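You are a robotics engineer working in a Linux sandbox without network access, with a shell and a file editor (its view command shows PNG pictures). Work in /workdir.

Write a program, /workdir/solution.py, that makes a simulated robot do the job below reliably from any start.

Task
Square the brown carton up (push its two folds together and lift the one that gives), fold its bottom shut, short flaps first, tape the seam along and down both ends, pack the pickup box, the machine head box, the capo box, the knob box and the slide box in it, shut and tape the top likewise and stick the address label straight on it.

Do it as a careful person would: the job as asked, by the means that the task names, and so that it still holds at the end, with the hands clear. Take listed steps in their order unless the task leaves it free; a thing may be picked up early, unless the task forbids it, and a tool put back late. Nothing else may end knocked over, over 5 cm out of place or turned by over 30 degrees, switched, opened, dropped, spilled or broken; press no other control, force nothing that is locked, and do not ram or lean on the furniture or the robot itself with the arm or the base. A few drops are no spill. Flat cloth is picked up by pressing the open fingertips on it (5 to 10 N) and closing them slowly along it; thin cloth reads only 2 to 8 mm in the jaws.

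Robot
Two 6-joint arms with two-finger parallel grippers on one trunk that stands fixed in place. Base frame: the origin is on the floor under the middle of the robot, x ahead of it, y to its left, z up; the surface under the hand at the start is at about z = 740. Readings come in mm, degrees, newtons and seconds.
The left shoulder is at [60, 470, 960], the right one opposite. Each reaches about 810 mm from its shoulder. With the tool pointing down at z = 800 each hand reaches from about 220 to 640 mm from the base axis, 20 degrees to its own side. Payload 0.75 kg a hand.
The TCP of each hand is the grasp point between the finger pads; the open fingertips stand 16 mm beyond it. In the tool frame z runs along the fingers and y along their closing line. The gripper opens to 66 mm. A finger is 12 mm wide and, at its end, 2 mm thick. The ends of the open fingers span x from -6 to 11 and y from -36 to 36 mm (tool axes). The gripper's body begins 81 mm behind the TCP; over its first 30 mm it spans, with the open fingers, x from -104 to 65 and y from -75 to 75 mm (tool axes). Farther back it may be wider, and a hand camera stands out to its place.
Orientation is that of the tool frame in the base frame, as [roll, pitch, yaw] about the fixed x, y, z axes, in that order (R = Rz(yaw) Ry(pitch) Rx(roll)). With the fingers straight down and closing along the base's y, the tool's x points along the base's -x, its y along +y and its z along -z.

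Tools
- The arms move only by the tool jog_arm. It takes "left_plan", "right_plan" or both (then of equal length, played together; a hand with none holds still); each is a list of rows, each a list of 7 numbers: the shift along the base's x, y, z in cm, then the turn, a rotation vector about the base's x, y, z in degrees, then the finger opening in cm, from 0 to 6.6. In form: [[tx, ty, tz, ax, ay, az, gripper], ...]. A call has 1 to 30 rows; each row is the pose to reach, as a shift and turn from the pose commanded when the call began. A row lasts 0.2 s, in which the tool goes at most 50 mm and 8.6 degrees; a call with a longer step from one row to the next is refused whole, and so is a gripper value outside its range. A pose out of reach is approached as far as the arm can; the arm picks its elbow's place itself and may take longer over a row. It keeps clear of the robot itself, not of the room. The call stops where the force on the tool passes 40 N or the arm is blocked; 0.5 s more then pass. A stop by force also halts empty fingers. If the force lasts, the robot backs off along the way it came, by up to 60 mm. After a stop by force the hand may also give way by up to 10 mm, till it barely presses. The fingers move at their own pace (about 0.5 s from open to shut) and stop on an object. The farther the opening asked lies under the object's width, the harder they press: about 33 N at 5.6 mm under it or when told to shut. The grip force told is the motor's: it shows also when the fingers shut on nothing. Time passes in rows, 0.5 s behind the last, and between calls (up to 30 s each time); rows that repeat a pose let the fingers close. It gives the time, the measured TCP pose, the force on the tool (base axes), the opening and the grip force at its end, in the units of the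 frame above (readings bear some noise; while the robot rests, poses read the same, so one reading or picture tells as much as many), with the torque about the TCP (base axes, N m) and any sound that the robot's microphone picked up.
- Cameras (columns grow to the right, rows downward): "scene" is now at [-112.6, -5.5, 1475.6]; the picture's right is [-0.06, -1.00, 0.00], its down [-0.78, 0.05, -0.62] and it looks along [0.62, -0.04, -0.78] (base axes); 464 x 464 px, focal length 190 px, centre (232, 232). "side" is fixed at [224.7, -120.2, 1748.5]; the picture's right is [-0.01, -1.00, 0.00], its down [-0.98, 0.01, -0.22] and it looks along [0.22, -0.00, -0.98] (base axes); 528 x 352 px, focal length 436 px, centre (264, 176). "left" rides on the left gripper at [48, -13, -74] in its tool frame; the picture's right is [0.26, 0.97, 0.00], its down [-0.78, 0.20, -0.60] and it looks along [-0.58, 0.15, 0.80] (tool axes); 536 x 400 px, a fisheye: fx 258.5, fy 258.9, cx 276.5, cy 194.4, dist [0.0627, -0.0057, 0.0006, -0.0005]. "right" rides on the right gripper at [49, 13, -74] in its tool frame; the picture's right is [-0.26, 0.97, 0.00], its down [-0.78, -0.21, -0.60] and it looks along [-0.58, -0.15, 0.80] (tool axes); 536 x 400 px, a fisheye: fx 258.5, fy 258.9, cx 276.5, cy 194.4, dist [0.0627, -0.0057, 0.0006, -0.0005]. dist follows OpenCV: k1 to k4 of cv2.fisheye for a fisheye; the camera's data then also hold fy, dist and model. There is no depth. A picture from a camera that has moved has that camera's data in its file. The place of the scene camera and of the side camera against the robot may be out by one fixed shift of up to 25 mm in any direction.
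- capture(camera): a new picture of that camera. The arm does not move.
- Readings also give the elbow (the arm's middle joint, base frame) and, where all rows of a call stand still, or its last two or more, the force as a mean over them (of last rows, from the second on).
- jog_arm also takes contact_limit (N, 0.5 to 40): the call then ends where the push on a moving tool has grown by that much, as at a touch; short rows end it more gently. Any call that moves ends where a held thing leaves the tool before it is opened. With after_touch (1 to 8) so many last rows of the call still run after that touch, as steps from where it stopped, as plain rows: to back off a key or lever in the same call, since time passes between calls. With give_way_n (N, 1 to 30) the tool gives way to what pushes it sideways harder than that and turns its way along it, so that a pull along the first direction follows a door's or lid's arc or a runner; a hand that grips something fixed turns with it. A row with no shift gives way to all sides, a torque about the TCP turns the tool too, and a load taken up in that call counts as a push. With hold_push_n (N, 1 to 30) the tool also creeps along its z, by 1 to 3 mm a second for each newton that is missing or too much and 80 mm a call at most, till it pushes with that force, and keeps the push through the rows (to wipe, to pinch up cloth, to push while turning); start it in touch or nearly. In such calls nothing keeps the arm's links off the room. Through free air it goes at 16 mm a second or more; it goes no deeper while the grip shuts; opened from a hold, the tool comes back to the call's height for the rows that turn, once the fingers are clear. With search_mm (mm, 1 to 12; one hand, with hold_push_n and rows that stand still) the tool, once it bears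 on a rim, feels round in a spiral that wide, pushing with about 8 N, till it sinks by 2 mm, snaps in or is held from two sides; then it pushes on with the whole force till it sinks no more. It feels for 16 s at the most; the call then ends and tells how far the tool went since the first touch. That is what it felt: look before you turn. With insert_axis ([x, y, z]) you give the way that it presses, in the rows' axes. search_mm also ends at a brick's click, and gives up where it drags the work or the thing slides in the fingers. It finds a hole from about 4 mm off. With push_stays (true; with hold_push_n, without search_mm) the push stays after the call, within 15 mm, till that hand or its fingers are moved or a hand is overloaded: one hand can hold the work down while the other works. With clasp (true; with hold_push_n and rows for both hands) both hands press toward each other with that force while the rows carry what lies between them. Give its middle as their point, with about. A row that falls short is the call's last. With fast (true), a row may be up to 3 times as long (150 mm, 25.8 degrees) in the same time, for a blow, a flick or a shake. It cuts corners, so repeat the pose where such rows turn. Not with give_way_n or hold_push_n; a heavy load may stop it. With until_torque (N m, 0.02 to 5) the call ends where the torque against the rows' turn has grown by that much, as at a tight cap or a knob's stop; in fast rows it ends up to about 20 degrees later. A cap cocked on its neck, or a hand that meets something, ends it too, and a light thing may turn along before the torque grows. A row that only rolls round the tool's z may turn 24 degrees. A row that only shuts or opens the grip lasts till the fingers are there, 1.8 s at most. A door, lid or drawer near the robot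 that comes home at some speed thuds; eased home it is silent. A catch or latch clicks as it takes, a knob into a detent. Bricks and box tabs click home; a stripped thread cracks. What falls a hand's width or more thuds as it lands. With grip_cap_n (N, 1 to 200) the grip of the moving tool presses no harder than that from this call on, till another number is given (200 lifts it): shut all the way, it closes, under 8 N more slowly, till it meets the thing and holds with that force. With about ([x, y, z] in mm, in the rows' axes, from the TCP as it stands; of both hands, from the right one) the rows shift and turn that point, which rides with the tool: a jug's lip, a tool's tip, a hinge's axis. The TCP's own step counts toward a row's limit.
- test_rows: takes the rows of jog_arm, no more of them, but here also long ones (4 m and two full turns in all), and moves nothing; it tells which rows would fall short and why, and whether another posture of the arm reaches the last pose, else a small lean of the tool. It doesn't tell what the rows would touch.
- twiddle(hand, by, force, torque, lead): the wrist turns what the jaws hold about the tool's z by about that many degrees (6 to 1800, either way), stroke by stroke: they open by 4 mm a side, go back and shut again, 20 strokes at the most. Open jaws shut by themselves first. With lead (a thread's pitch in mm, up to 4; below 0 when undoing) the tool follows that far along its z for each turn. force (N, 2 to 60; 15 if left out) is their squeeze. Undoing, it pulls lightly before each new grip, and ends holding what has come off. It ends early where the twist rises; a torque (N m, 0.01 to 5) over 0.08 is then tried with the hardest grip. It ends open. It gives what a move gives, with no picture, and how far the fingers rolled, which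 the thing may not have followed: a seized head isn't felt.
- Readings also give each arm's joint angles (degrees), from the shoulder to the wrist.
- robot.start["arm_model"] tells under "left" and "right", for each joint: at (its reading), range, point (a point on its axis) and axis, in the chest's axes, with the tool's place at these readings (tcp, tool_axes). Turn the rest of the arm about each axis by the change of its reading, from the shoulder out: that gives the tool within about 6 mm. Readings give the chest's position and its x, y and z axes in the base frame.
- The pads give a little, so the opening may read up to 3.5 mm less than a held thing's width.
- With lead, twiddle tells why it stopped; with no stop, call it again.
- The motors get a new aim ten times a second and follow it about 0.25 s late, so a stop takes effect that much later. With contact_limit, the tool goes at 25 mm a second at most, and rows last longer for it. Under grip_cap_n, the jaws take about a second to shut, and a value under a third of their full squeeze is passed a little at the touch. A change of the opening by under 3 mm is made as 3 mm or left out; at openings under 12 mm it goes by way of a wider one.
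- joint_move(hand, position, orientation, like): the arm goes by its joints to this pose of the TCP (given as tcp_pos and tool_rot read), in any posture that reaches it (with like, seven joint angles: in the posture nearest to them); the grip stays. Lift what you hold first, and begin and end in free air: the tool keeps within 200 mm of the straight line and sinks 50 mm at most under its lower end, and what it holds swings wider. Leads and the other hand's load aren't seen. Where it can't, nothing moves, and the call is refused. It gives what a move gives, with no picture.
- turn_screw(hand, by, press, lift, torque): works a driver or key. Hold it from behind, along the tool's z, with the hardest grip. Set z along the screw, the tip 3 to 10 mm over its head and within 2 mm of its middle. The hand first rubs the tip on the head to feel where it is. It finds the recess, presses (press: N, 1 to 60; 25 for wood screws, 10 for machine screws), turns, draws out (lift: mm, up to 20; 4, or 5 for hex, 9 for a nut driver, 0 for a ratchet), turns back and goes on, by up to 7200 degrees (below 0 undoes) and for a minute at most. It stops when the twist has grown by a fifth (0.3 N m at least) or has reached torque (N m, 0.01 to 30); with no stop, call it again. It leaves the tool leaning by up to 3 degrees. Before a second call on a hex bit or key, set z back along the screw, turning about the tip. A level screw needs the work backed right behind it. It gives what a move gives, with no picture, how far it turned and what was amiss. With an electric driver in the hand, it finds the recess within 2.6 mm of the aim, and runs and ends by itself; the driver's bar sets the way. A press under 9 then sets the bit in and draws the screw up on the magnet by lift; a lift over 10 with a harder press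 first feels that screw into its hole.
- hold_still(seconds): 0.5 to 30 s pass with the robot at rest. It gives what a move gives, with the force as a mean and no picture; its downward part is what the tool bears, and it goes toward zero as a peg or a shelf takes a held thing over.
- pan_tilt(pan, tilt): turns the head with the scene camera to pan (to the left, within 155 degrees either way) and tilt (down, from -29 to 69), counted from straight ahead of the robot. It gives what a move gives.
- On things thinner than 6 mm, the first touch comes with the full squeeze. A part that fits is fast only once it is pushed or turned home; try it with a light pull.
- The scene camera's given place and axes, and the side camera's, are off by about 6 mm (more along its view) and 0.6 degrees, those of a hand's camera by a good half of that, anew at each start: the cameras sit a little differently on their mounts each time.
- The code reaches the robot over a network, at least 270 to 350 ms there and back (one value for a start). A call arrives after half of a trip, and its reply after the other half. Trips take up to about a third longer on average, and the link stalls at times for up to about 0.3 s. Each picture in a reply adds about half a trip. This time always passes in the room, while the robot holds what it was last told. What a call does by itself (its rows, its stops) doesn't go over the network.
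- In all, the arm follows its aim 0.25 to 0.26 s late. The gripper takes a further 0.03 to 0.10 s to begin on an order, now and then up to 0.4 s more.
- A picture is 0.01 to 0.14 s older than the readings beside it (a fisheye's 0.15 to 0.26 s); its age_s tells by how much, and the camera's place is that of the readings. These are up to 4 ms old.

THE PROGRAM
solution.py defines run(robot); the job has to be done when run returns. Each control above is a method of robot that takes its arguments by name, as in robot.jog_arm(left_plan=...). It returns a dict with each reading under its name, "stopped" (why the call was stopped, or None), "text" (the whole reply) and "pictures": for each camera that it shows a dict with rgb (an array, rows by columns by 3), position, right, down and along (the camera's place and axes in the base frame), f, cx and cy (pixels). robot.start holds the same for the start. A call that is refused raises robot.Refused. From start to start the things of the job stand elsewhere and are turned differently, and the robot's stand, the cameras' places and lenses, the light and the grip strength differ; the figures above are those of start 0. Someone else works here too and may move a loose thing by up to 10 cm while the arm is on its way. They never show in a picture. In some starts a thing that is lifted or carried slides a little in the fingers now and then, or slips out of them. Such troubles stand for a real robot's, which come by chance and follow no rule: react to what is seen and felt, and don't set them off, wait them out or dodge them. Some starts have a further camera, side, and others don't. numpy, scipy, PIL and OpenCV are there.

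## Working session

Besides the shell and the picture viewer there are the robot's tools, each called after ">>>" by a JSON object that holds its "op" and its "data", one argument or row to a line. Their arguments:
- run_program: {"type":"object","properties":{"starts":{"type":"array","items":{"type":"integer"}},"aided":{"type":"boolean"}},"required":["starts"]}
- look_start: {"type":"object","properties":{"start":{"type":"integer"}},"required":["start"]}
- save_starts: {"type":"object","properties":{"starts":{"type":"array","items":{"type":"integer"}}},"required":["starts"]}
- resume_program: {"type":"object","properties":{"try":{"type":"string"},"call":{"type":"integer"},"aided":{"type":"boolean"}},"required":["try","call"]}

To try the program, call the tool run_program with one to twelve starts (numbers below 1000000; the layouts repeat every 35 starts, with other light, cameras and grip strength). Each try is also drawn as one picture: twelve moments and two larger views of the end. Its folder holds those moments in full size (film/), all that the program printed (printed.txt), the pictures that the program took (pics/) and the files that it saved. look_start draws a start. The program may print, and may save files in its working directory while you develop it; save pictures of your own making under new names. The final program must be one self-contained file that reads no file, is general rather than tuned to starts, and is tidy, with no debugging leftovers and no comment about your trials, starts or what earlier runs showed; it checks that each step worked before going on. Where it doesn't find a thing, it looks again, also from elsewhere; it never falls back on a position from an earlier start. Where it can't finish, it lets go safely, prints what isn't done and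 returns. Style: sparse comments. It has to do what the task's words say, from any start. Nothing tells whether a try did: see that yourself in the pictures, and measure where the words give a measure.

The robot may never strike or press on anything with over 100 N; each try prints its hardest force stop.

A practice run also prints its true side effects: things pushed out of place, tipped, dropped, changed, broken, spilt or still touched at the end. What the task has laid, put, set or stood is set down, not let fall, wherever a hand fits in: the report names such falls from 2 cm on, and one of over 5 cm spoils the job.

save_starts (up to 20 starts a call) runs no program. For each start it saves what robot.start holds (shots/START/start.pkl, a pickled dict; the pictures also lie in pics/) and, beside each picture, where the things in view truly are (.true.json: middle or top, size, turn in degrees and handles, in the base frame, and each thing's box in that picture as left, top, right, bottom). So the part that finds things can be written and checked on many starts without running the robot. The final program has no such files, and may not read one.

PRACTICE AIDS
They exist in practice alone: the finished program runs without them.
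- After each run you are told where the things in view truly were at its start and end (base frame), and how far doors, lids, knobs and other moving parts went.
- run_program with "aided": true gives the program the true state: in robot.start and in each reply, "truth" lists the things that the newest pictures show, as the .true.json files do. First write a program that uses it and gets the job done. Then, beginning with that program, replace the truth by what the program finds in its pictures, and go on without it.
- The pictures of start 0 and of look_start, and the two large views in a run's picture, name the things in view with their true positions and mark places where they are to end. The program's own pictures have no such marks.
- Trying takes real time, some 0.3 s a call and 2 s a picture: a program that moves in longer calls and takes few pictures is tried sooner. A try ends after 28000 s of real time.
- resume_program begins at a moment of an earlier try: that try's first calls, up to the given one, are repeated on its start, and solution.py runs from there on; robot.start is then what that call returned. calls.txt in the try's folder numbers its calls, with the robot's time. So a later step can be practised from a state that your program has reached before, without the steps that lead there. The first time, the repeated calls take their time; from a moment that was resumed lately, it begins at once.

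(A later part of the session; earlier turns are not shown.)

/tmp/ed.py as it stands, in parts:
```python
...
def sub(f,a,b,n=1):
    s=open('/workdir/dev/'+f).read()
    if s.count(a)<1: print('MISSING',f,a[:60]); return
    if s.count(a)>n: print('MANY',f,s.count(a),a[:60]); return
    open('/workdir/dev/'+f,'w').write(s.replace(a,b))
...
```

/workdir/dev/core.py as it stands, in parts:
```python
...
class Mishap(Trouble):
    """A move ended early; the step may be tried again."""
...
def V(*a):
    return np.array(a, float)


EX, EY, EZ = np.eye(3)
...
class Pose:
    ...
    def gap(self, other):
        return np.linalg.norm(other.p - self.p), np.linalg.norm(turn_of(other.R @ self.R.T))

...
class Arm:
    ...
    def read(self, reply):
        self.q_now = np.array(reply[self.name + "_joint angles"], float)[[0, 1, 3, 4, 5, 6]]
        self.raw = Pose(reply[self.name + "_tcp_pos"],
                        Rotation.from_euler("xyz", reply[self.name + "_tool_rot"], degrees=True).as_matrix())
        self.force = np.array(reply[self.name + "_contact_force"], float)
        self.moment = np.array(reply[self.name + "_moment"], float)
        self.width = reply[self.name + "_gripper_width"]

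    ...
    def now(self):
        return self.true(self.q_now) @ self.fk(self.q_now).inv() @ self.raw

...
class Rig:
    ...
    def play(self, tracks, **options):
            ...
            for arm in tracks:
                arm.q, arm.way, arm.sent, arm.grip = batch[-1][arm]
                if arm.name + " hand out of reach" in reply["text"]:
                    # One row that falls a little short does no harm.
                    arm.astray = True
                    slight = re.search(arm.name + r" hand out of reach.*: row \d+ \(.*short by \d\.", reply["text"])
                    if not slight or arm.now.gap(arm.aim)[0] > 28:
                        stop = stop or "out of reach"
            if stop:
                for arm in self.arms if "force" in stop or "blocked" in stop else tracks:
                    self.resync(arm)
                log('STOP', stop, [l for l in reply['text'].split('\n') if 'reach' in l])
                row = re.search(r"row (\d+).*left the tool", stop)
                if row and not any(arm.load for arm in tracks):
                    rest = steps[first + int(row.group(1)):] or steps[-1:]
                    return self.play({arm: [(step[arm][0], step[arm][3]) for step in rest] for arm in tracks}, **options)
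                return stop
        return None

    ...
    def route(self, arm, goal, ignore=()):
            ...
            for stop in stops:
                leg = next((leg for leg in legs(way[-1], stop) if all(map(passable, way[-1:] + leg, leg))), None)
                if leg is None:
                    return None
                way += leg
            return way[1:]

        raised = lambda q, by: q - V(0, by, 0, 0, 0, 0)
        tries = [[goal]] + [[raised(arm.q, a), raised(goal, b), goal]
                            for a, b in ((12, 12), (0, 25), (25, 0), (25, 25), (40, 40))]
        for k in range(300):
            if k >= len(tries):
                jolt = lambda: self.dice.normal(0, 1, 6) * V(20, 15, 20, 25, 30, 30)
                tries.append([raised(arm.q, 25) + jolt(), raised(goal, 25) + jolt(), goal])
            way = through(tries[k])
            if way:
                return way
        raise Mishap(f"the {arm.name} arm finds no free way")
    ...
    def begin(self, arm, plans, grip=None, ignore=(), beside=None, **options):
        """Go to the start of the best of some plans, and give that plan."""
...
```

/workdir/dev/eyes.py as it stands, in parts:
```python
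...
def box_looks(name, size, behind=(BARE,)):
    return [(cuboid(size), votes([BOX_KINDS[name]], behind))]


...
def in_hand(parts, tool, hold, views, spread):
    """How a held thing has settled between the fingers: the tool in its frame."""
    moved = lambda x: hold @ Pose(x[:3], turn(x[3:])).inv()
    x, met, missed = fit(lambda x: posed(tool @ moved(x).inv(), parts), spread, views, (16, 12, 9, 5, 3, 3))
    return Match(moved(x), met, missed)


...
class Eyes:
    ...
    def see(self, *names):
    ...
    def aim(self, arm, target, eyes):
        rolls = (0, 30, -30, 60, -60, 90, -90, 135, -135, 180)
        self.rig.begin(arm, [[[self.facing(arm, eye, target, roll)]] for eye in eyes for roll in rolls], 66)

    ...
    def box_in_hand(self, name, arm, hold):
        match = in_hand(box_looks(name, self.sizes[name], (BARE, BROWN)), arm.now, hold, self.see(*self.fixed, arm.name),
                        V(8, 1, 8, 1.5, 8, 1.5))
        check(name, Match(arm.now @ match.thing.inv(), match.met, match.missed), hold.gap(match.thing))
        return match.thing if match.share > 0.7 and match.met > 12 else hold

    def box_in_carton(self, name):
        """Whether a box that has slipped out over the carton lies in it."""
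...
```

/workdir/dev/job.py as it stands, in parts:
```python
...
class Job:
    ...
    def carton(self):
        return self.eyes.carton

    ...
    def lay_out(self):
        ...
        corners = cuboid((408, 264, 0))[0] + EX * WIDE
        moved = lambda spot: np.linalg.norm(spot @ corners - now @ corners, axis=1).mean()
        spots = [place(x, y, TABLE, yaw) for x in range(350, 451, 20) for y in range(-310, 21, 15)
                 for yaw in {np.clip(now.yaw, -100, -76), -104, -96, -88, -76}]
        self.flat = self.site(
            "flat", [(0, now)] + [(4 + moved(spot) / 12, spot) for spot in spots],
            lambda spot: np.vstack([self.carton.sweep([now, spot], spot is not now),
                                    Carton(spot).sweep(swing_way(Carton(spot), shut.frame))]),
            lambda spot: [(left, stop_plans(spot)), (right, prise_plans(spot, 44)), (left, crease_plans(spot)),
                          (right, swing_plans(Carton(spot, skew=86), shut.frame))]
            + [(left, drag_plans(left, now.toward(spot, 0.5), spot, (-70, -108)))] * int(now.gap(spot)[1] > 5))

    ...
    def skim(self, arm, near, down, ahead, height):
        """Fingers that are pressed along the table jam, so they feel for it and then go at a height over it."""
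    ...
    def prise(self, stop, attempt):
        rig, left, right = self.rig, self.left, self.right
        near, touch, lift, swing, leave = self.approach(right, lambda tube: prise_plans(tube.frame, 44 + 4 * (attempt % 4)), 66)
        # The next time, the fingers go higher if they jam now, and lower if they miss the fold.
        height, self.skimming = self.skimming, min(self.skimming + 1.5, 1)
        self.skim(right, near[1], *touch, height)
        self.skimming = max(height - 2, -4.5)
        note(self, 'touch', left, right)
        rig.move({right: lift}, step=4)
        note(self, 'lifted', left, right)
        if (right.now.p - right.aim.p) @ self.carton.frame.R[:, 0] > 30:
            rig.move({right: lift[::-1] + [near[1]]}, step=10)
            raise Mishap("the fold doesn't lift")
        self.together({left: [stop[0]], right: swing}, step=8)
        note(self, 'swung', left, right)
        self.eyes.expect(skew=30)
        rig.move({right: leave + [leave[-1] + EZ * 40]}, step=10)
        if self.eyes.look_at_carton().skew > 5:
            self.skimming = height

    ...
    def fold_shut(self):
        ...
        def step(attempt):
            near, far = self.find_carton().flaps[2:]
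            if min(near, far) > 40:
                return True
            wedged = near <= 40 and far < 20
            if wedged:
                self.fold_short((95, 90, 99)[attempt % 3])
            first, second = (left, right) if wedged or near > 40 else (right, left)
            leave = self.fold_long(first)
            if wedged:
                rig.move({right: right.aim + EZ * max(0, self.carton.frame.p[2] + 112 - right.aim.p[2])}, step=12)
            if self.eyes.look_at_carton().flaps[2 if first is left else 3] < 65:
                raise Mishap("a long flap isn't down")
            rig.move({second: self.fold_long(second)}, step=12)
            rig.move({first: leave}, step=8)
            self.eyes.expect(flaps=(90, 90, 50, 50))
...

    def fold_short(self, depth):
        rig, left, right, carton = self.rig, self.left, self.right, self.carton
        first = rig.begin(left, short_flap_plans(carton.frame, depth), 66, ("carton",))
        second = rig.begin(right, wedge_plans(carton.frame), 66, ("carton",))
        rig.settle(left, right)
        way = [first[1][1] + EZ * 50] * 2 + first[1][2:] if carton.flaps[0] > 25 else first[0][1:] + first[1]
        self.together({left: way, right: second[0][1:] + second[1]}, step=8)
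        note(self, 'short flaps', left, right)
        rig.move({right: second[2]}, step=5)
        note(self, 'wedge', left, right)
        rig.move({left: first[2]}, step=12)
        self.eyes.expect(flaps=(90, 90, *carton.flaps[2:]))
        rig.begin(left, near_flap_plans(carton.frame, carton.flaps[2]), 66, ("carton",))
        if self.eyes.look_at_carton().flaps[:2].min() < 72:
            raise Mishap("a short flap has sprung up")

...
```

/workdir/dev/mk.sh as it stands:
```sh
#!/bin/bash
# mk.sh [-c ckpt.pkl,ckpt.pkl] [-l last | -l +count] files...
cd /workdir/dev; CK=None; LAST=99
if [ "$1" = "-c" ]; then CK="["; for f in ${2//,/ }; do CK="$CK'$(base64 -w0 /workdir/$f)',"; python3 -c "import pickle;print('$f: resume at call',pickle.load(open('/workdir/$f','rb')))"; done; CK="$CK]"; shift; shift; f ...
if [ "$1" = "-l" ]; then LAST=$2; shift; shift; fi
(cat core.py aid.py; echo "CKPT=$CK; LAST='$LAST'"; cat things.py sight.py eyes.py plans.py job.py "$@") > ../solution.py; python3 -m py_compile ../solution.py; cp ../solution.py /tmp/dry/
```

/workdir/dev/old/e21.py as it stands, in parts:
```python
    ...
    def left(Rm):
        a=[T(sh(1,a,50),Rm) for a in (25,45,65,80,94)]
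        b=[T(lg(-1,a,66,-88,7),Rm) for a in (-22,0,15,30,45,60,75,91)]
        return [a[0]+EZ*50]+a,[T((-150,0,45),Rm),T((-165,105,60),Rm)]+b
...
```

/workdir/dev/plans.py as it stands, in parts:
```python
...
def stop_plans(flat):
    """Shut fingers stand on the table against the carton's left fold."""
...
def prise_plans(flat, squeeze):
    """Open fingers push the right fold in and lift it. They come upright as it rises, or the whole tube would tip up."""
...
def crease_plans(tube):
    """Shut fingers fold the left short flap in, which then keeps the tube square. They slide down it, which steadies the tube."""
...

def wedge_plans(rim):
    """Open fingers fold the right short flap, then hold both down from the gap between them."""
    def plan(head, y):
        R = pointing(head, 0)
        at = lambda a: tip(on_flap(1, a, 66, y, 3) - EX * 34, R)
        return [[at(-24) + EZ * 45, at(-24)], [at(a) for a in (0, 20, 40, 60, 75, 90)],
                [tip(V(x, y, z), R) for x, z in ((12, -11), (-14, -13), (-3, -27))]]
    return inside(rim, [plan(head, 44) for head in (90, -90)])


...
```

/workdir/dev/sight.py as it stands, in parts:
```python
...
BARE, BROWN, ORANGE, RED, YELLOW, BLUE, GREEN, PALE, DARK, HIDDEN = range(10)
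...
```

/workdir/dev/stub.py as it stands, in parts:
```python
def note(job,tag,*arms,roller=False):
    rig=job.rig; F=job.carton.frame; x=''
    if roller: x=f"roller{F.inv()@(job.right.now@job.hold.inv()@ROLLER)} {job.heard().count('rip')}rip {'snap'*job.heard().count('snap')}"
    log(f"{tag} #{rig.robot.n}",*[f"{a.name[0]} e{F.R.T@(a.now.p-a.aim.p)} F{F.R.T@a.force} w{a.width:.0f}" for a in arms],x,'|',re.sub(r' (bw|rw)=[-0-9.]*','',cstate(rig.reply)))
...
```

View /workdir/v/a.png

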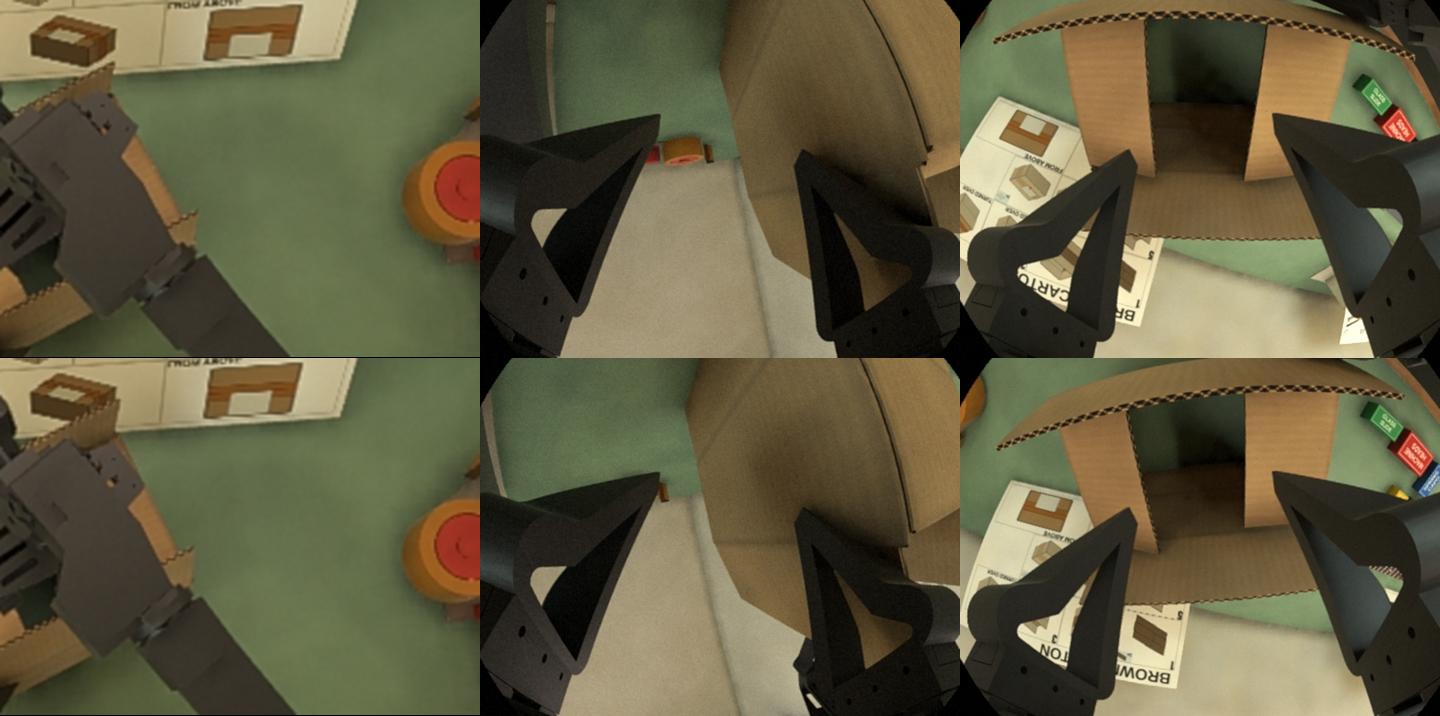

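```bash
cd /workdir && for r in runs/10[67]_start* runs/11[158]_start*; do [ -f $r/log.txt ] && grep -h -B3 "MISHAP a long flap\|MISHAP a short flap" $r/log.txt | grep -E "^(near flap|far flap|wedge|MISHAP)" | tr -s ' ' | sed "s/^/$(basename $r) /" | cut -c1-190; done | head -40; echo; cat runs/11[158]_start*/log.txt | grep "^MISHAP\|^CARRY" | sed 's/[0-9.-]\+//g' | cut -c1-80 | sort | uniq -c | sort -rn | head -30
```

```text
106_start0 MISHAP a short flap has sprung up
106_start0 near flap #425 l e[ -2.7 -24.8 42.6] F[-7.6 -7.8 20.4] w66 r e[ 7.2 1.2 -0.8] F[3.5 3.3 3.2] w64 | C[317, -220, 871] yaw-55 tilt90 bbf=-1.4 btf=10.6 fbf=41.4 lbf=89.6 lw=91.1 rbf=
106_start0 MISHAP a long flap isn't down
107_start40 near flap #374 l e[ -3.1 -25.9 39.4] F[-1.7 -9.8 17.4] w66 r e[ 7.4 0.2 -2.1] F[3. 6.1 5.7] w64 | C[331, -219, 871] yaw-57 tilt90 bbf=-1.4 btf=5 fbf=31.8 lbf=94.9 lw=92.3 rbf=98.
107_start40 MISHAP a long flap isn't down
111_start105 near flap #380 l e[-0.7 0.2 -2.3] F[ 0.1 -0.8 1.6] w66 r e[3.5 1.6 0.4] F[0.8 0.5 1.6] w66 | C[355, -186, 871] yaw-59 tilt90 bbf=-1.2 fbf=-0.9 ftf=0 lbf=41.8 lw=85.5 rbf=45 
111_start105 MISHAP a long flap isn't down
111_start105 near flap #428 l e[ -5.9 -25.6 40.3] F[-5.4 -7.7 18.8] w66 r e[ 7.1 0.6 -1.1] F[3.2 3. 2. ] w63 | C[317, -225, 871] yaw-56 tilt91 bbf=-1.4 btf=12.6 fbf=29.8 lbf=94.1 lw=91.9 rbf
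111_start105 MISHAP a long flap isn't down
111_start116 near flap #327 l e[ -3.4 -27.6 37.9] F[ -1.7 -10.2 17.3] w65 r e[ 6.8 -1. -1.4] F[4.2 6.1 3.2] w64 | C[325, -220, 871] yaw-57 tilt90 bbf=-1.4 btf=3.8 fbf=30.2 lbf=93.8 lw=92.3 r
111_start116 MISHAP a long flap isn't down
115_start121 near flap #330 l e[-1.5 -2.2 -1.3] F[ 1.4 -1.5 1.6] w66 r e[2.8 0.3 0.8] F[0.9 0.8 3.6] w66 | C[339, -173, 871] yaw-62 tilt90 bbf=1 fbf=0.6 ftf=-0.8 lbf=79.7 lw=87.6 rbf=35.8 
115_start121 MISHAP a long flap isn't down
118_start134 near flap #364 l e[-3.6 -8.5 1.6] F[ 0.1 -3. 3.1] w65 r e[ 3.2 -1.7 -2.4] F[1.2 1.8 3.4] w66 | C[355, -193, 872] yaw-53 tilt90 bbf=-0.2 fbf=-0.4 ftf=-1.3 lbf=39.6 lw=86.4 rbf=45
118_start134 MISHAP a long flap isn't down
118_start134 near flap #414 l e[ -5.7 -25.9 39.8] F[-3.5 -9.8 18. ] w65 r e[ 6.7 0.3 -2.6] F[2.9 4.2 2.9] w64 | C[313, -226, 871] yaw-52 tilt91 bbf=-1.4 btf=16.7 fbf=31.7 lbf=91.4 lw=91.8 rb
118_start134 MISHAP a long flap isn't down
118_start134 near flap #462 l e[ -2.4 -35. 55.8] F[ -2.6 -12.6 23.9] w66 r e[ 7.7 3. -0.1] F[2.2 8.3 1. ] w63 | C[319, -229, 871] yaw-54 tilt90 bbf=-1.6 btf=5.4 fbf=31.5 lbf=103.7 lw=87.4 rb
118_start134 MISHAP a long flap isn't down
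118_start136 near flap #939 l e[ -3. -40.2 49.1] F[-20.1 -10.6 28.6] w66 r e[12.9 9.7 10.1] F[7.2 6.5 9. ] w64 | C[461, -143, 792] yaw-58 tilt90 bbf=90 btf=19.8 fbf=90 ftf=-16.5 lbf=89.7 ltf
118_start136 MISHAP a long flap isn't down

     13 CARRY stopped in row  (left hand): the held thing left the tool; the commanded p
     12 MISHAP stopped in row  (right hand): the force on the tool passed its limit at  
      9 MISHAP stopped in row  (right hand): the held thing left the tool; the commanded
      8 MISHAP a long flap isn't down
      7 MISHAP the tape gun isn't to be seen
      6 MISHAP the carton has fallen flat
      5 MISHAP the right arm can't work at [    ]
      4 MISHAP the capo box has slipped out
      4 MISHAP out of reach
      3 MISHAP the slide box has slipped out
      3 MISHAP the machine head box has slipped out
      2 MISHAP the tape doesn't take
      2 MISHAP the right arm doesn't get where it is sent
      2 MISHAP the pickup box has slipped out
      2 MISHAP the knob box has slipped out
      2 MISHAP no tape comes off the roll
      2 CARRY stopped in row  (left hand): the force on the tool passed its limit at  N 
      2 CARRY out of reach 
      1 MISHAP the tape gun has turned in the fingers
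      1 MISHAP the tape gun can't be set right
      1 MISHAP the left arm can't work at [   ]
      1 MISHAP the left arm can't reach [    ]
      1 CARRY stopped in row  (right hand): the held thing left the tool; the commanded 
```

```bash
cd /workdir && cat > /tmp/e1.py <<'E'
exec(open('/tmp/ed.py').read())
sub('core.py','''        tries = [[goal]] + [[raised(arm.q, a), raised(goal, b), goal]
                            for a, b in ((12, 12), (0, 25), (25, 0), (25, 25), (40, 40))]''',
'''        # A load is carried no higher than it has to be.
        lifts = ((0, 6), (5, 0), (6, 6), (0, 12)) * (arm.load > 0) + ((12, 12), (0, 25), (25, 0), (25, 25), (40, 40))
        tries = [[goal]] + [[raised(arm.q, a), raised(goal, b), goal] for a, b in lifts]''')
sub('core.py','''        if stop:
            raise Mishap(stop)

    def rate''','''        if stop:
            raise (Awkward if stop == "out of reach" else Mishap)(stop)

    def rate''')
sub('eyes.py','''        match = in_hand(box_looks(name, self.sizes[name], (BARE, BROWN)), arm.now, hold, self.see(*self.fixed, arm.name),
                        V(8, 1, 8, 1.5, 8, 1.5))
''','''        """A box is taken to have turned in the fingers only where that fits clearly better."""
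        looks, views = box_looks(name, self.sizes[name], (BARE, BROWN)), self.see(*self.fixed, arm.name)
        slid, turned = (in_hand(looks, arm.now, hold, views, V(8, 1, rise, 1.5, pitch, 1.5)) for rise, pitch in ((3, 1.5), (8, 8)))
        match = turned if turned.share > slid.share + 0.03 else slid
''')
sub('eyes.py','''        return match.thing if match.share > 0.7 and match.met > 12 else hold

    def box_in_carton''','''        return match.thing if match.share > (0.7 if max(hold.gap(match.thing)) < 6 else 0.86) and match.met > 12 else hold

    def box_in_carton''')
sub('job.py','''        self.skim(right, near[1], *touch, height)
''','''        # With the arm turned far to the left, they dig down as they push.
        self.skim(right, near[1], *touch, height + np.clip((right.q[0] + 5) * 0.45, 0, 4))
''')
sub('job.py','''                self.fold_short((95, 90, 99)[attempt % 3])''','''                self.fold_short(*((95, 51), (90, 58), (99, 46))[attempt % 3])''')
sub('job.py','''    def fold_short(self, depth):''','''    def fold_short(self, depth, aside):''')
sub('job.py','''rig.begin(right, wedge_plans(carton.frame), 66''','''rig.begin(right, wedge_plans(carton.frame, aside), 66''')
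sub('job.py','''        note(self, 'short flaps', left, right)
''','''        note(self, 'short flaps', left, right)
        if left.now.p[2] > left.aim.p[2] + 30:
            raise Mishap("a finger has caught on the rim")
''')
sub('plans.py','''def wedge_plans(rim):
    """Open fingers fold the right short flap, then hold both down from the gap between them."""
    def plan(head, y):''','''def wedge_plans(rim, y=51):
    """Open fingers fold the right short flap, then hold both down from the gap between them, clear of the near flap's arc."""
    def plan(head):''')
sub('plans.py','[plan(head, 44) for head in (90, -90)]','[plan(head) for head in (90, -90)]')
sub('job.py','''            lambda spot: [(left, stop_plans(spot)), (right, prise_plans(spot, 44)), (left, crease_plans(spot)),''',
'''            lambda spot: [(left, stop_plans(spot)), (right, prise_plans(spot @ Pose(EX * 8), 44)), (left, crease_plans(spot)),''')
E
python3 /tmp/e1.py && grep -n "class Awkward" -B6 -A3 dev/core.py && grep -n "^def slid" dev/*.py; bash dev/mk.sh stub.py | tail -2; cat dev/da.sh
```

```text
15-
16-
17-class Mishap(Trouble):
18-    """A move ended early; the step may be tried again."""
19-
20-
21:class Awkward(Mishap):
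22-    """An arm can't work where a thing now is."""
23-
24-
dev/eyes.py:21:def slid(pose, x):
#!/bin/bash
# dry-run many layouts, two at a time
cd /workdir/dev; export OMP_NUM_THREADS=1 OPENBLAS_NUM_THREADS=1
echo ${@:-$(seq 0 34)} | tr ' ' '\n' | xargs -P2 -I{} sh -c 'python3 dry.py {} > /tmp/dry/{}.out 2>&1; echo {} $(grep -c relocate /tmp/dry/{}/log.txt) $(grep "^site" /tmp/dry/{}/log.txt | sed "s/site \(.\)[a-z]*/\1/; s/740\. *//; s/\.[0-9]*//g") $(grep "trying again" /tmp/dry/{}.out | sort | uniq -c | cut -c1-90) $(tail -1 /tmp/dry/{}.out | sed "s/<run_path>.//" | cut -c1-100)'
```

```bash
cd /workdir && sed -i 's/slid, turned = (in_hand/level, turned = (in_hand/; s/turned.share > slid.share + 0.03 else slid/turned.share > level.share + 0.03 else level/' dev/eyes.py && bash dev/mk.sh stub.py | tail -1; time bash dev/da.sh 34 28 24 26 16 2 33 14
```

```text
28 6 s 16 [ 378 -182 ] -52 64 l 23 [ 452 -170 ] -66 48 f 79 [ 350 -235 ] -104 28 dry ok, clock 1303
34 9 s 15 [ 378 -182 ] -52 107 l 18 [ 452 -185 ] -66 93 f 55 [ 370 -190 ] -104 60 dry ok, clock 1360
24 10 s 15 [ 378 -182 ] -52 100 l 11 [ 452 -170 ] -66 89 f 74 [390 20 ] -96 49 dry ok, clock 1404
26 13 s 15 [ 378 -182 ] -52 42 l 29 [ 422 -200 ] -66 28 f 93 [ 370 -250 ] -96 12 dry ok, clock 1447
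16 9 s 16 [ 378 -182 ] -52 107 l 16 [ 452 -170 ] -66 46 f 55 [ 370 -175 ] -96 28 dry ok, clock 1331
2 9 s 15 [ 378 -182 ] -52 82 l 12 [ 452 -170 ] -66 72 f 52 [410 20 ] -96 83 dry ok, clock 1385
33 10 s 16 [ 378 -182 ] -52 83 l 13 [ 452 -170 ] -66 74 f 53 [390 5 ] -96 23 dry ok, clock 1369
14 10 s 15 [ 378 -182 ] -52 147 l 11 [ 452 -170 ] -66 133 f 39 [410 -25 ] -96 26 dry ok, clock 1348
real	3m42.342s
user	7m5.739s
sys	0m0.463s
```

>>> {"op": "run_program", "data": {
  "starts": [145,151,154,164,166,168,169,171,173,174,175,177]
}}

```text
start 145: the program ran to its end; ended at 1969 s after 1090 calls; force stops 0; side effects: none; picture: runs/119_start145/film.png
truly, at the start (base frame, mm): brown carton middle [460.0, -280.0, 742.0], turned -90.0 degrees; pickup box middle [329.0, 28.0, 759.0], turned -58.0 degrees; brown carton inside top [415.0, -280.0, 823.0], turned -90.0 degrees; machine head box middle [469.0, 115.0, 756.0], turned -24.0 degrees; capo box middle [329.0, -99.0, 753.0], turned -145.0 degrees; knob box middle [475.0, -88.0, 754.0], turned 3.0 degrees; slide box middle [638.0, -185.0, 756.0], turned 67.0 degrees; address label middle [570.0, 20.0, 815.0], turned -90.0 degrees; brown carton back wall middle [460.0, -440.0, 751.0], turned to 178.0 degrees (shut 90.0, open 0.0); brown carton back bottom flap middle [369.0, -440.0, 751.0], turned to 0.0 degrees (shut 90.0, open 0.0); brown carton back top flap middle [551.0, -440.0, 751.0], turned to 0.0 degrees (shut 90.0, open 0.0); brown carton front bottom flap middle [369.0, -280.0, 742.0], turned to 0.0 degrees (shut 90.0, open 0.0); brown carton left wall middle [460.0, -240.0, 748.0], turned to 2.0 degrees (shut 90.0, open 0.0); brown carton left bottom flap middle [373.0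, -240.0, 748.0], turned to 0.0 degrees (shut 90.0, open 0.0); brown carton front top flap middle [551.0, -280.0, 742.0], turned to 0.0 degrees (shut 90.0, open 0.0); brown carton left top flap middle [547.0, -240.0, 748.0], turned to 0.0 degrees (shut 90.0, open 0.0)
truly, at the end (base frame, mm): brown carton middle [446.0, -126.0, 792.0], turned -53.0 degrees; address label middle [352.0, -202.0, 845.0], turned -143.0 degrees; brown carton left top flap middle [335.0, -113.0, 839.0], turned to 89.9 degrees (shut 90.0, open 0.0); brown carton right top flap middle [430.0, -244.0, 839.0], turned to 89.9 degrees (shut 90.0, open 0.0); brown carton left wall middle [309.0, -81.0, 792.0], turned to 87.6 degrees (shut 90.0, open 0.0); brown carton back top flap middle [352.0, -206.0, 843.0], turned to 90.2 degrees (shut 90.0, open 0.0); brown carton right wall middle [456.0, -276.0, 792.0], turned to 87.6 degrees (shut 90.0, open 0.0); brown carton front top flap middle [414.0, -151.0, 843.0], turned to 90.1 degrees (shut 90.0, open 0.0); brown carton back wall middle [319.0, -230.0, 792.0], turned to 92.4 degrees (shut 90.0, open 0.0); label feeder middle [596.0, 20.0, 777.0], turned -90.0 degrees; red tape gun middle [495.0, -702.0, 769.0], turned 10.0 degrees
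truly, parts that move: brown carton back wall turns from 90 (shut) to 0 (open) degrees: 178 at the start, 89.1 to 178 on the way, 92.4 at the end; brown carton back bottom flap turns from 90 (shut) to 0 (open) degrees: 0 at the start, -2.5 to 90.3 on the way, 90 at the end; brown carton back top flap turns from 90 (shut) to 0 (open) degrees: 0 at the start, -46.9 to 90.5 on the way, 90.2 at the end; brown carton front bottom flap turns from 90 (shut) to 0 (open) degrees: 0 at the start, -3.1 to 90.4 on the way, 90 at the end; brown carton left wall turns from 90 (shut) to 0 (open) degrees: 2 at the start, 2 to 90.9 on the way, 87.6 at the end; brown carton left bottom flap turns from 90 (shut) to 0 (open) degrees: 0 at the start, 0 to 93.7 on the way, 89.7 at the end; brown carton front top flap turns from 90 (shut) to 0 (open) degrees: 0 at the start, -36.5 to 90.3 on the way, 90.1 at the end; brown carton left top flap turns from 90 (shut) to 0 (open) degrees: 0 at the start, 0 to 92.5 on the way, 89.9 at the end

start 151: the program ran to its end; ended at 2158 s after 1128 calls; force stops 0; side effects: none; picture: runs/119_start151/film.png
truly, at the start (base frame, mm): brown carton middle [397.0, -192.0, 742.0], turned -68.0 degrees; pickup box middle [425.0, 102.0, 759.0], turned -100.0 degrees; brown carton inside top [356.0, -209.0, 823.0], turned -68.0 degrees; machine head box middle [445.0, 238.0, 756.0], turned -155.0 degrees; capo box middle [347.0, 32.0, 753.0], turned -103.0 degrees; knob box middle [497.0, 52.0, 754.0], turned -84.0 degrees; slide box middle [626.0, -131.0, 756.0], turned 4.0 degrees; address label middle [578.0, 171.0, 815.0], turned -73.0 degrees; brown carton back wall middle [456.0, -341.0, 751.0], turned to 178.0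 degrees (shut 90.0, open 0.0); brown carton back bottom flap middle [371.0, -374.0, 751.0], turned to 0.0 degrees (shut 90.0, open 0.0); brown carton back top flap middle [541.0, -307.0, 751.0], turned to 0.0 degrees (shut 90.0, open 0.0); brown carton left wall middle [382.0, -155.0, 748.0], turned to 2.0 degrees (shut 90.0, open 0.0); brown carton front bottom flap middle [312.0, -226.0, 742.0], turned to 0.0 degrees (shut 90.0, open 0.0); brown carton front top flap middle [482.0, -158.0, 742.0], turned to 0.0 degrees (shut 90.0, open 0.0); brown carton left bottom flap middle [301.0, -187.0, 748.0], turned to 0.0 degrees (shut 90.0, open 0.0); brown carton left top flap middle [463.0, -123.0, 748.0], turned to 0.0 degrees (shut 90.0, open 0.0)
truly, at the end (base frame, mm): brown carton middle [444.0, -134.0, 792.0], turned -54.0 degrees; address label middle [347.0, -209.0, 845.0], turned -143.0 degrees; brown carton right top flap middle [426.0, -251.0, 839.0], turned to 89.9 degrees (shut 90.0, open 0.0); brown carton left top flap middle [334.0, -118.0, 839.0], turned to 89.9 degrees (shut 90.0, open 0.0); brown carton left wall middle [308.0, -86.0, 792.0], turned to 87.6 degrees (shut 90.0, open 0.0); brown carton back top flap middle [349.0, -211.0, 843.0], turned to 90.2 degrees (shut 90.0, open 0.0); red tape gun middle [514.0, -538.0, 769.0], turned 24.0 degrees; brown carton right wall middle [451.0, -283.0, 792.0], turned to 87.6 degrees (shut 90.0, open 0.0); label feeder middle [603.0, 178.0, 777.0], turned -73.0 degrees; brown carton front top flap middle [411.0, -158.0, 843.0], turned to 90.0 degrees (shut 90.0, open 0.0); brown carton back wall middle [316.0, -235.0, 792.0], turned to 92.4 degrees (shut 90.0, open 0.0)
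truly, parts that move: brown carton back wall turns from 90 (shut) to 0 (open) degrees: 178 at the start, 87.6 to 178 on the way, 92.4 at the end; brown carton back bottom flap turns from 90 (shut) to 0 (open) degrees: 0 at the start, -2.9 to 90.3 on the way, 90 at the end; brown carton back top flap turns from 90 (shut) to 0 (open) degrees: 0 at the start, -35.3 to 90.3 on the way, 90.2 at the end; brown carton left wall turns from 90 (shut) to 0 (open) degrees: 2 at the start, 2 to 92.4 on the way, 87.6 at the end; brown carton front bottom flap turns from 90 (shut) to 0 (open) degrees: 0 at the start, -3.2 to 90.3 on the way, 90 at the end; brown carton front top flap turns from 90 (shut) to 0 (open) degrees: 0 at the start, -39.2 to 90.3 on the way, 90 at the end; brown carton left bottom flap turns from 90 (shut) to 0 (open) degrees: 0 at the start, 0 to 90 on the way, 89.7 at the end; brown carton left top flap turns from 90 (shut) to 0 (open) degrees: 0 at the start, 0 to 90 on the way, 89.9 at the end
trying again: the right arm finds no free way

start 154: the program ran to its end; ended at 2024 s after 1149 calls; force stops 1, the hardest at 44 N; side effects: none; picture: runs/119_start154/film.png
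truly, at the start (base frame, mm): brown carton middle [454.0, -138.0, 742.0], turned -90.0 degrees; pickup box middle [292.0, 195.0, 759.0], turned -88.0 degrees; brown carton inside top [410.0, -138.0, 823.0], turned -90.0 degrees; machine head box middle [388.0, 191.0, 756.0], turned -101.0 degrees; capo box middle [311.0, 38.0, 753.0], turned -94.0 degrees; knob box middle [451.0, 69.0, 754.0], turned -12.0 degrees; slide box middle [616.0, 55.0, 756.0], turned 135.0 degrees; address label middle [557.0, 184.0, 815.0], turned -100.0 degrees; brown carton back bottom flap middle [363.0, -298.0, 751.0], turned to 0.0 degrees (shut 90.0, open 0.0); brown carton back wall middle [454.0, -298.0, 751.0], turned to 178.0 degrees (shut 90.0, open 0.0); brown carton front bottom flap middle [363.0, -138.0, 742.0], turned to 0.0 degrees (shut 90.0, open 0.0); brown carton left bottom flap middle [367.0, -98.0, 748.0], turned to 0.0 degrees (shut 90.0, open 0.0); brown carton left wall middle [454.0, -98.0, 748.0], turned to 2.0 degrees (shut 90.0, open 0.0); brown carton back top flap middle [546.0, -298.0, 751.0], turned to 0.0 degrees (shut 90.0, open 0.0); brown carton front top flap middle [546.0, -138.0, 742.0], turned to 0.0 degrees (shut 90.0, open 0.0); brown carton left top flap middle [542.0, -98.0, 748.0], turned to 0.0 degrees (shut 90.0, open 0.0)
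truly, at the end (base frame, mm): brown carton middle [443.0, -109.0, 792.0], turned -52.0 degrees; address label middle [352.0, -186.0, 845.0], turned -141.0 degrees; brown carton left top flap middle [332.0, -97.0, 839.0], turned to 89.9 degrees (shut 90.0, open 0.0); brown carton left wall middle [305.0, -66.0, 792.0], turned to 87.6 degrees (shut 90.0, open 0.0); red tape gun middle [473.0, -510.0, 769.0], turned 35.0 degrees; brown carton right top flap middle [430.0, -226.0, 839.0], turned to 89.9 degrees (shut 90.0, open 0.0); brown carton front top flap middle [411.0, -134.0, 843.0], turned to 90.1 degrees (shut 90.0, open 0.0); label feeder middle [583.0, 179.0, 777.0], turned -100.0 degrees; brown carton back top flap middle [350.0, -190.0, 843.0], turned to 90.2 degrees (shut 90.0, open 0.0); brown carton right wall middle [456.0, -258.0, 792.0], turned to 87.6 degrees (shut 90.0, open 0.0); brown carton back wall middle [318.0, -215.0, 792.0], turned to 92.4 degrees (shut 90.0, open 0.0)
truly, parts that move: brown carton back bottom flap turns from 90 (shut) to 0 (open) degrees: 0 at the start, -2.1 to 90.3 on the way, 90 at the end; brown carton back wall turns from 90 (shut) to 0 (open) degrees: 178 at the start, 87.7 to 178 on the way, 92.4 at the end; brown carton front bottom flap turns from 90 (shut) to 0 (open) degrees: 0 at the start, -3.6 to 90.3 on the way, 90 at the end; brown carton left bottom flap turns from 90 (shut) to 0 (open) degrees: 0 at the start, 0 to 90.9 on the way, 89.7 at the end; brown carton left wall turns from 90 (shut) to 0 (open) degrees: 2 at the start, 2 to 92.3 on the way, 87.6 at the end; brown carton back top flap turns from 90 (shut) to 0 (open) degrees: 0 at the start, -36.6 to 90.3 on the way, 90.2 at the end; brown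 carton front top flap turns from 90 (shut) to 0 (open) degrees: 0 at the start, -43.1 to 90.3 on the way, 90.1 at the end; brown carton left top flap turns from 90 (shut) to 0 (open) degrees: 0 at the start, 0 to 90 on the way, 89.9 at the end
trying again: stopped in row 5 (left hand): the force on the tool passed its limit at 44 N (the readings are from after the stop); the commanded pose is now the measured one

start 164: the program ran to its end; ended at 2085 s after 1139 calls; force stops 1, the hardest at 56 N; side effects: none; picture: runs/119_start164/film.png
truly, at the start (base frame, mm): brown carton middle [324.0, -131.0, 742.0], turned -1.0 degrees; pickup box middle [342.0, 125.0, 759.0], turned -4.0 degrees; brown carton inside top [323.0, -175.0, 823.0], turned -1.0 degrees; machine head box middle [321.0, 325.0, 756.0], turned 15.0 degrees; capo box middle [459.0, 111.0, 753.0], turned 52.0 degrees; knob box middle [298.0, 219.0, 754.0], turned 63.0 degrees; slide box middle [550.0, 118.0, 756.0], turned 58.0 degrees; address label middle [506.0, 249.0, 815.0], turned -96.0 degrees; brown carton left wall middle [283.0, -130.0, 748.0], turned to 2.0 degrees (shut 90.0, open 0.0); brown carton left top flap middle [284.0, -43.0, 748.0], turned to 0.0 degrees (shut 90.0, open 0.0); brown carton front top flap middle [324.0, -40.0, 742.0], turned to 0.0 degrees (shut 90.0, open 0.0); brown carton left bottom flap middle [283.0, -218.0, 748.0], turned to 0.0 degrees (shut 90.0, open 0.0); brown carton front bottom flap middle [323.0, -222.0, 742.0], turned to 0.0 degrees (shut 90.0, open 0.0); brown carton back wall middle [483.0, -132.0, 751.0], turned to 178.0 degrees (shut 90.0, open 0.0); brown carton back top flap middle [484.0, -41.0,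 751.0], turned to 0.0 degrees (shut 90.0, open 0.0); brown carton back bottom flap middle [482.0, -224.0, 751.0], turned to 0.0 degrees (shut 90.0, open 0.0)
truly, at the end (base frame, mm): brown carton middle [454.0, -128.0, 792.0], turned -56.0 degrees; address label middle [354.0, -205.0, 846.0], turned -146.0 degrees; red tape gun middle [431.0, -501.0, 769.0], turned 37.0 degrees; brown carton right top flap middle [432.0, -245.0, 839.0], turned to 89.8 degrees (shut 90.0, open 0.0); brown carton left top flap middle [344.0, -109.0, 839.0], turned to 89.8 degrees (shut 90.0, open 0.0); label feeder middle [533.0, 246.0, 777.0], turned -96.0 degrees; brown carton left wall middle [320.0, -76.0, 792.0], turned to 87.6 degrees (shut 90.0, open 0.0); brown carton back top flap middle [356.0, -202.0, 843.0], turned to 90.1 degrees (shut 90.0, open 0.0); brown carton right wall middle [456.0, -278.0, 792.0], turned to 87.6 degrees (shut 90.0, open 0.0); brown carton front top flap middle [420.0, -151.0, 843.0], turned to 90.0 degrees (shut 90.0, open 0.0); brown carton back wall middle [322.0, -225.0, 792.0], turned to 92.4 degrees (shut 90.0, open 0.0)
truly, parts that move: brown carton left wall turns from 90 (shut) to 0 (open) degrees: 2 at the start, 2 to 91.6 on the way, 87.6 at the end; brown carton left top flap turns from 90 (shut) to 0 (open) degrees: 0 at the start, 0 to 90 on the way, 89.8 at the end; brown carton front top flap turns from 90 (shut) to 0 (open) degrees: 0 at the start, -38.9 to 90.3 on the way, 90 at the end; brown carton left bottom flap turns from 90 (shut) to 0 (open) degrees: 0 at the start, 0 to 94.7 on the way, 89.7 at the end; brown carton front bottom flap turns from 90 (shut) to 0 (open) degrees: 0 at the start, -3.4 to 90.3 on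 the way, 90 at the end; brown carton back wall turns from 90 (shut) to 0 (open) degrees: 178 at the start, 88.4 to 178 on the way, 92.4 at the end; brown carton back top flap turns from 90 (shut) to 0 (open) degrees: 0 at the start, -37.4 to 90.3 on the way, 90.1 at the end; brown carton back bottom flap turns from 90 (shut) to 0 (open) degrees: 0 at the start, -6.5 to 90.3 on the way, 90 at the end
trying again: stopped in row 4 (right hand): the force on the tool passed its limit at 56 N (the readings are from after the stop); the commanded pose is now the measured one
trying again: out of reach

start 166: the program ran to its end; ended at 2201 s after 1213 calls; force stops 0; side effects: none; picture: runs/119_start166/film.png
truly, at the start (base frame, mm): pickup box middle [303.0, 52.0, 759.0], turned -8.0 degrees; brown carton inside top [365.0, -330.0, 823.0], turned -90.0 degrees; machine head box middle [420.0, -19.0, 756.0], turned -99.0 degrees; capo box middle [320.0, -138.0, 753.0], turned -2.0 degrees; knob box middle [470.0, -165.0, 754.0], turned -99.0 degrees; slide box middle [635.0, -149.0, 756.0], turned 179.0 degrees; address label middle [520.0, -30.0, 815.0], turned -90.0 degrees; machine head middle [354.0, 538.0, 765.0], turned 0.0 degrees; machine head middle [354.0, 643.0, 765.0], turned 0.0 degrees; machine head middle [298.0, 538.0, 765.0], turned 0.0 degrees; machine head middle [298.0, 643.0, 765.0], turned 0.0 degrees; bass neck middle [568.0, 518.0, 752.0], turned -90.0 degrees; brown carton front bottom flap middle [319.0, -330.0, 742.0], turned to 0.0 degrees (shut 90.0, open 0.0); brown carton left bottom flap middle [323.0, -290.0, 748.0], turned to 0.0 degrees (shut 90.0, open 0.0); brown carton back bottom flap middle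 [319.0, -490.0, 751.0], turned to 0.0 degrees (shut 90.0, open 0.0); brown carton left wall middle [410.0, -290.0, 748.0], turned to 2.0 degrees (shut 90.0, open 0.0)
truly, at the end (base frame, mm): brown carton middle [435.0, -137.0, 792.0], turned -55.0 degrees; address label middle [336.0, -209.0, 846.0], turned -142.0 degrees; brown carton right top flap middle [414.0, -251.0, 839.0], turned to 89.9 degrees (shut 90.0, open 0.0); brown carton left top flap middle [322.0, -118.0, 839.0], turned to 89.9 degrees (shut 90.0, open 0.0); brown carton left wall middle [298.0, -85.0, 792.0], turned to 89.3 degrees (shut 90.0, open 0.0); brown carton right wall middle [438.0, -285.0, 792.0], turned to 89.3 degrees (shut 90.0, open 0.0); brown carton back top flap middle [335.0, -209.0, 843.0], turned to 90.2 degrees (shut 90.0, open 0.0); brown carton front top flap middle [401.0, -160.0, 843.0], turned to 90.1 degrees (shut 90.0, open 0.0); brown carton back wall middle [302.0, -232.0, 792.0], turned to 90.7 degrees (shut 90.0, open 0.0); label feeder middle [546.0, -30.0, 777.0], turned -90.0 degrees; red tape gun middle [451.0, -758.0, 769.0], turned 11.0 degrees
truly, parts that move: brown carton front bottom flap turns from 90 (shut) to 0 (open) degrees: 0 at the start, -3.5 to 90.3 on the way, 90 at the end; brown carton left bottom flap turns from 90 (shut) to 0 (open) degrees: 0 at the start, 0 to 93.1 on the way, 89.7 at the end; brown carton back bottom flap turns from 90 (shut) to 0 (open) degrees: 0 at the start, -3.3 to 90.3 on the way, 90 at the end; brown carton left wall turns from 90 (shut) to 0 (open) degrees: 2 at the start, 2 to 91.3 on the way, 89.3 at the end; brown carton back wall turns from 90 (shut) to 0 (open) degrees: 178 at the start, 88.7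 to 178 on the way, 90.7 at the end; brown carton left top flap turns from 90 (shut) to 0 (open) degrees: 0 at the start, 0 to 93.7 on the way, 89.9 at the end; brown carton front top flap turns from 90 (shut) to 0 (open) degrees: 0 at the start, -39.2 to 90.3 on the way, 90.1 at the end; brown carton back top flap turns from 90 (shut) to 0 (open) degrees: 0 at the start, -36.6 to 90.3 on the way, 90.2 at the end
trying again: stopped in row 5 (right hand): the held thing left the tool; the commanded pose is now the measured one
trying again: the machine head box has slipped out
trying again: stopped in row 5 (right hand): the held thing left the tool; the commanded pose is now the measured one
trying again: the machine head box has slipped out

start 168: the program ran to its end; ended at 2073 s after 1168 calls; force stops 2, the hardest at 44 N; side effects: none; picture: runs/119_start168/film.png
truly, at the start (base frame, mm): brown carton middle [399.0, -170.0, 742.0], turned -81.0 degrees; pickup box middle [347.0, 134.0, 759.0], turned 39.0 degrees; brown carton inside top [355.0, -177.0, 823.0], turned -81.0 degrees; machine head box middle [494.0, 226.0, 756.0], turned 94.0 degrees; capo box middle [368.0, 36.0, 753.0], turned 9.0 degrees; knob box middle [410.0, 293.0, 754.0], turned -79.0 degrees; slide box middle [653.0, 108.0, 756.0], turned -142.0 degrees; address label middle [458.0, 78.0, 815.0], turned -90.0 degrees; label feeder middle [484.0, 78.0, 777.0], turned -90.0 degrees; brown carton left bottom flap middle [307.0, -144.0, 748.0], turned to 0.0 degrees (shut 90.0, open 0.0); brown carton left wall middle [393.0, -130.0, 748.0], turned to 2.0 degrees (shut 90.0, open 0.0); brown carton front bottom flap middle [309.0, -184.0, 742.0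], turned to 0.0 degrees (shut 90.0, open 0.0); brown carton left top flap middle [479.0, -117.0, 748.0], turned to 0.0 degrees (shut 90.0, open 0.0); brown carton front top flap middle [489.0, -156.0, 742.0], turned to 0.0 degrees (shut 90.0, open 0.0); brown carton back bottom flap middle [334.0, -342.0, 751.0], turned to 0.0 degrees (shut 90.0, open 0.0); brown carton back wall middle [424.0, -328.0, 751.0], turned to 178.0 degrees (shut 90.0, open 0.0)
truly, at the end (base frame, mm): brown carton middle [439.0, -132.0, 792.0], turned -54.0 degrees; address label middle [344.0, -206.0, 845.0], turned -144.0 degrees; label feeder middle [484.0, 78.0, 777.0], turned -90.0 degrees; brown carton right top flap middle [422.0, -249.0, 839.0], turned to 89.9 degrees (shut 90.0, open 0.0); brown carton left top flap middle [328.0, -117.0, 839.0], turned to 89.9 degrees (shut 90.0, open 0.0); brown carton back top flap middle [344.0, -210.0, 843.0], turned to 90.2 degrees (shut 90.0, open 0.0); brown carton left wall middle [303.0, -85.0, 792.0], turned to 87.6 degrees (shut 90.0, open 0.0); brown carton right wall middle [448.0, -281.0, 792.0], turned to 87.6 degrees (shut 90.0, open 0.0); red tape gun middle [485.0, -581.0, 769.0], turned 15.0 degrees; brown carton back wall middle [311.0, -234.0, 792.0], turned to 92.4 degrees (shut 90.0, open 0.0); brown carton front top flap middle [406.0, -156.0, 843.0], turned to 90.1 degrees (shut 90.0, open 0.0)
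truly, parts that move: brown carton left bottom flap turns from 90 (shut) to 0 (open) degrees: 0 at the start, -0.1 to 90.3 on the way, 89.7 at the end; brown carton left wall turns from 90 (shut) to 0 (open) degrees: 2 at the start, 2 to 91.7 on the way, 87.6 at the end; brown carton front bottom flap turns from 90 (shut) to 0 (open) degrees: 0 at the start, -5.2 to 90.3 on the way, 90 at the end; brown carton left top flap turns from 90 (shut) to 0 (open) degrees: 0 at the start, -0.3 to 93.3 on the way, 89.9 at the end; brown carton front top flap turns from 90 (shut) to 0 (open) degrees: 0 at the start, -41.4 to 90.3 on the way, 90.1 at the end; brown carton back bottom flap turns from 90 (shut) to 0 (open) degrees: 0 at the start, -2.1 to 90.3 on the way, 90 at the end; brown carton back wall turns from 90 (shut) to 0 (open) degrees: 178 at the start, 88.3 to 178 on the way, 92.4 at the end; brown carton back top flap turns from 90 (shut) to 0 (open) degrees: 0 at the start, -35.7 to 90.5 on the way, 90.2 at the end
trying again: stopped in row 14 (right hand): the force on the tool passed its limit at 43 N (the readings are from after the stop); the commanded pose is now the measured one
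trying again: stopped in row 17 (right hand): the held thing left the tool; the commanded pose is now the measured one
trying again: stopped in row 1 (right hand): the held thing left the tool; the commanded pose is now the measured one
trying again: the machine head box has slipped out
trying again: stopped in row 5 (right hand): the held thing left the tool; the commanded pose is now the measured one
trying again: the machine head box has slipped out

start 169: the program ran to its end; ended at 1965 s after 1042 calls; force stops 0; side effects: none; picture: runs/119_start169/film.png
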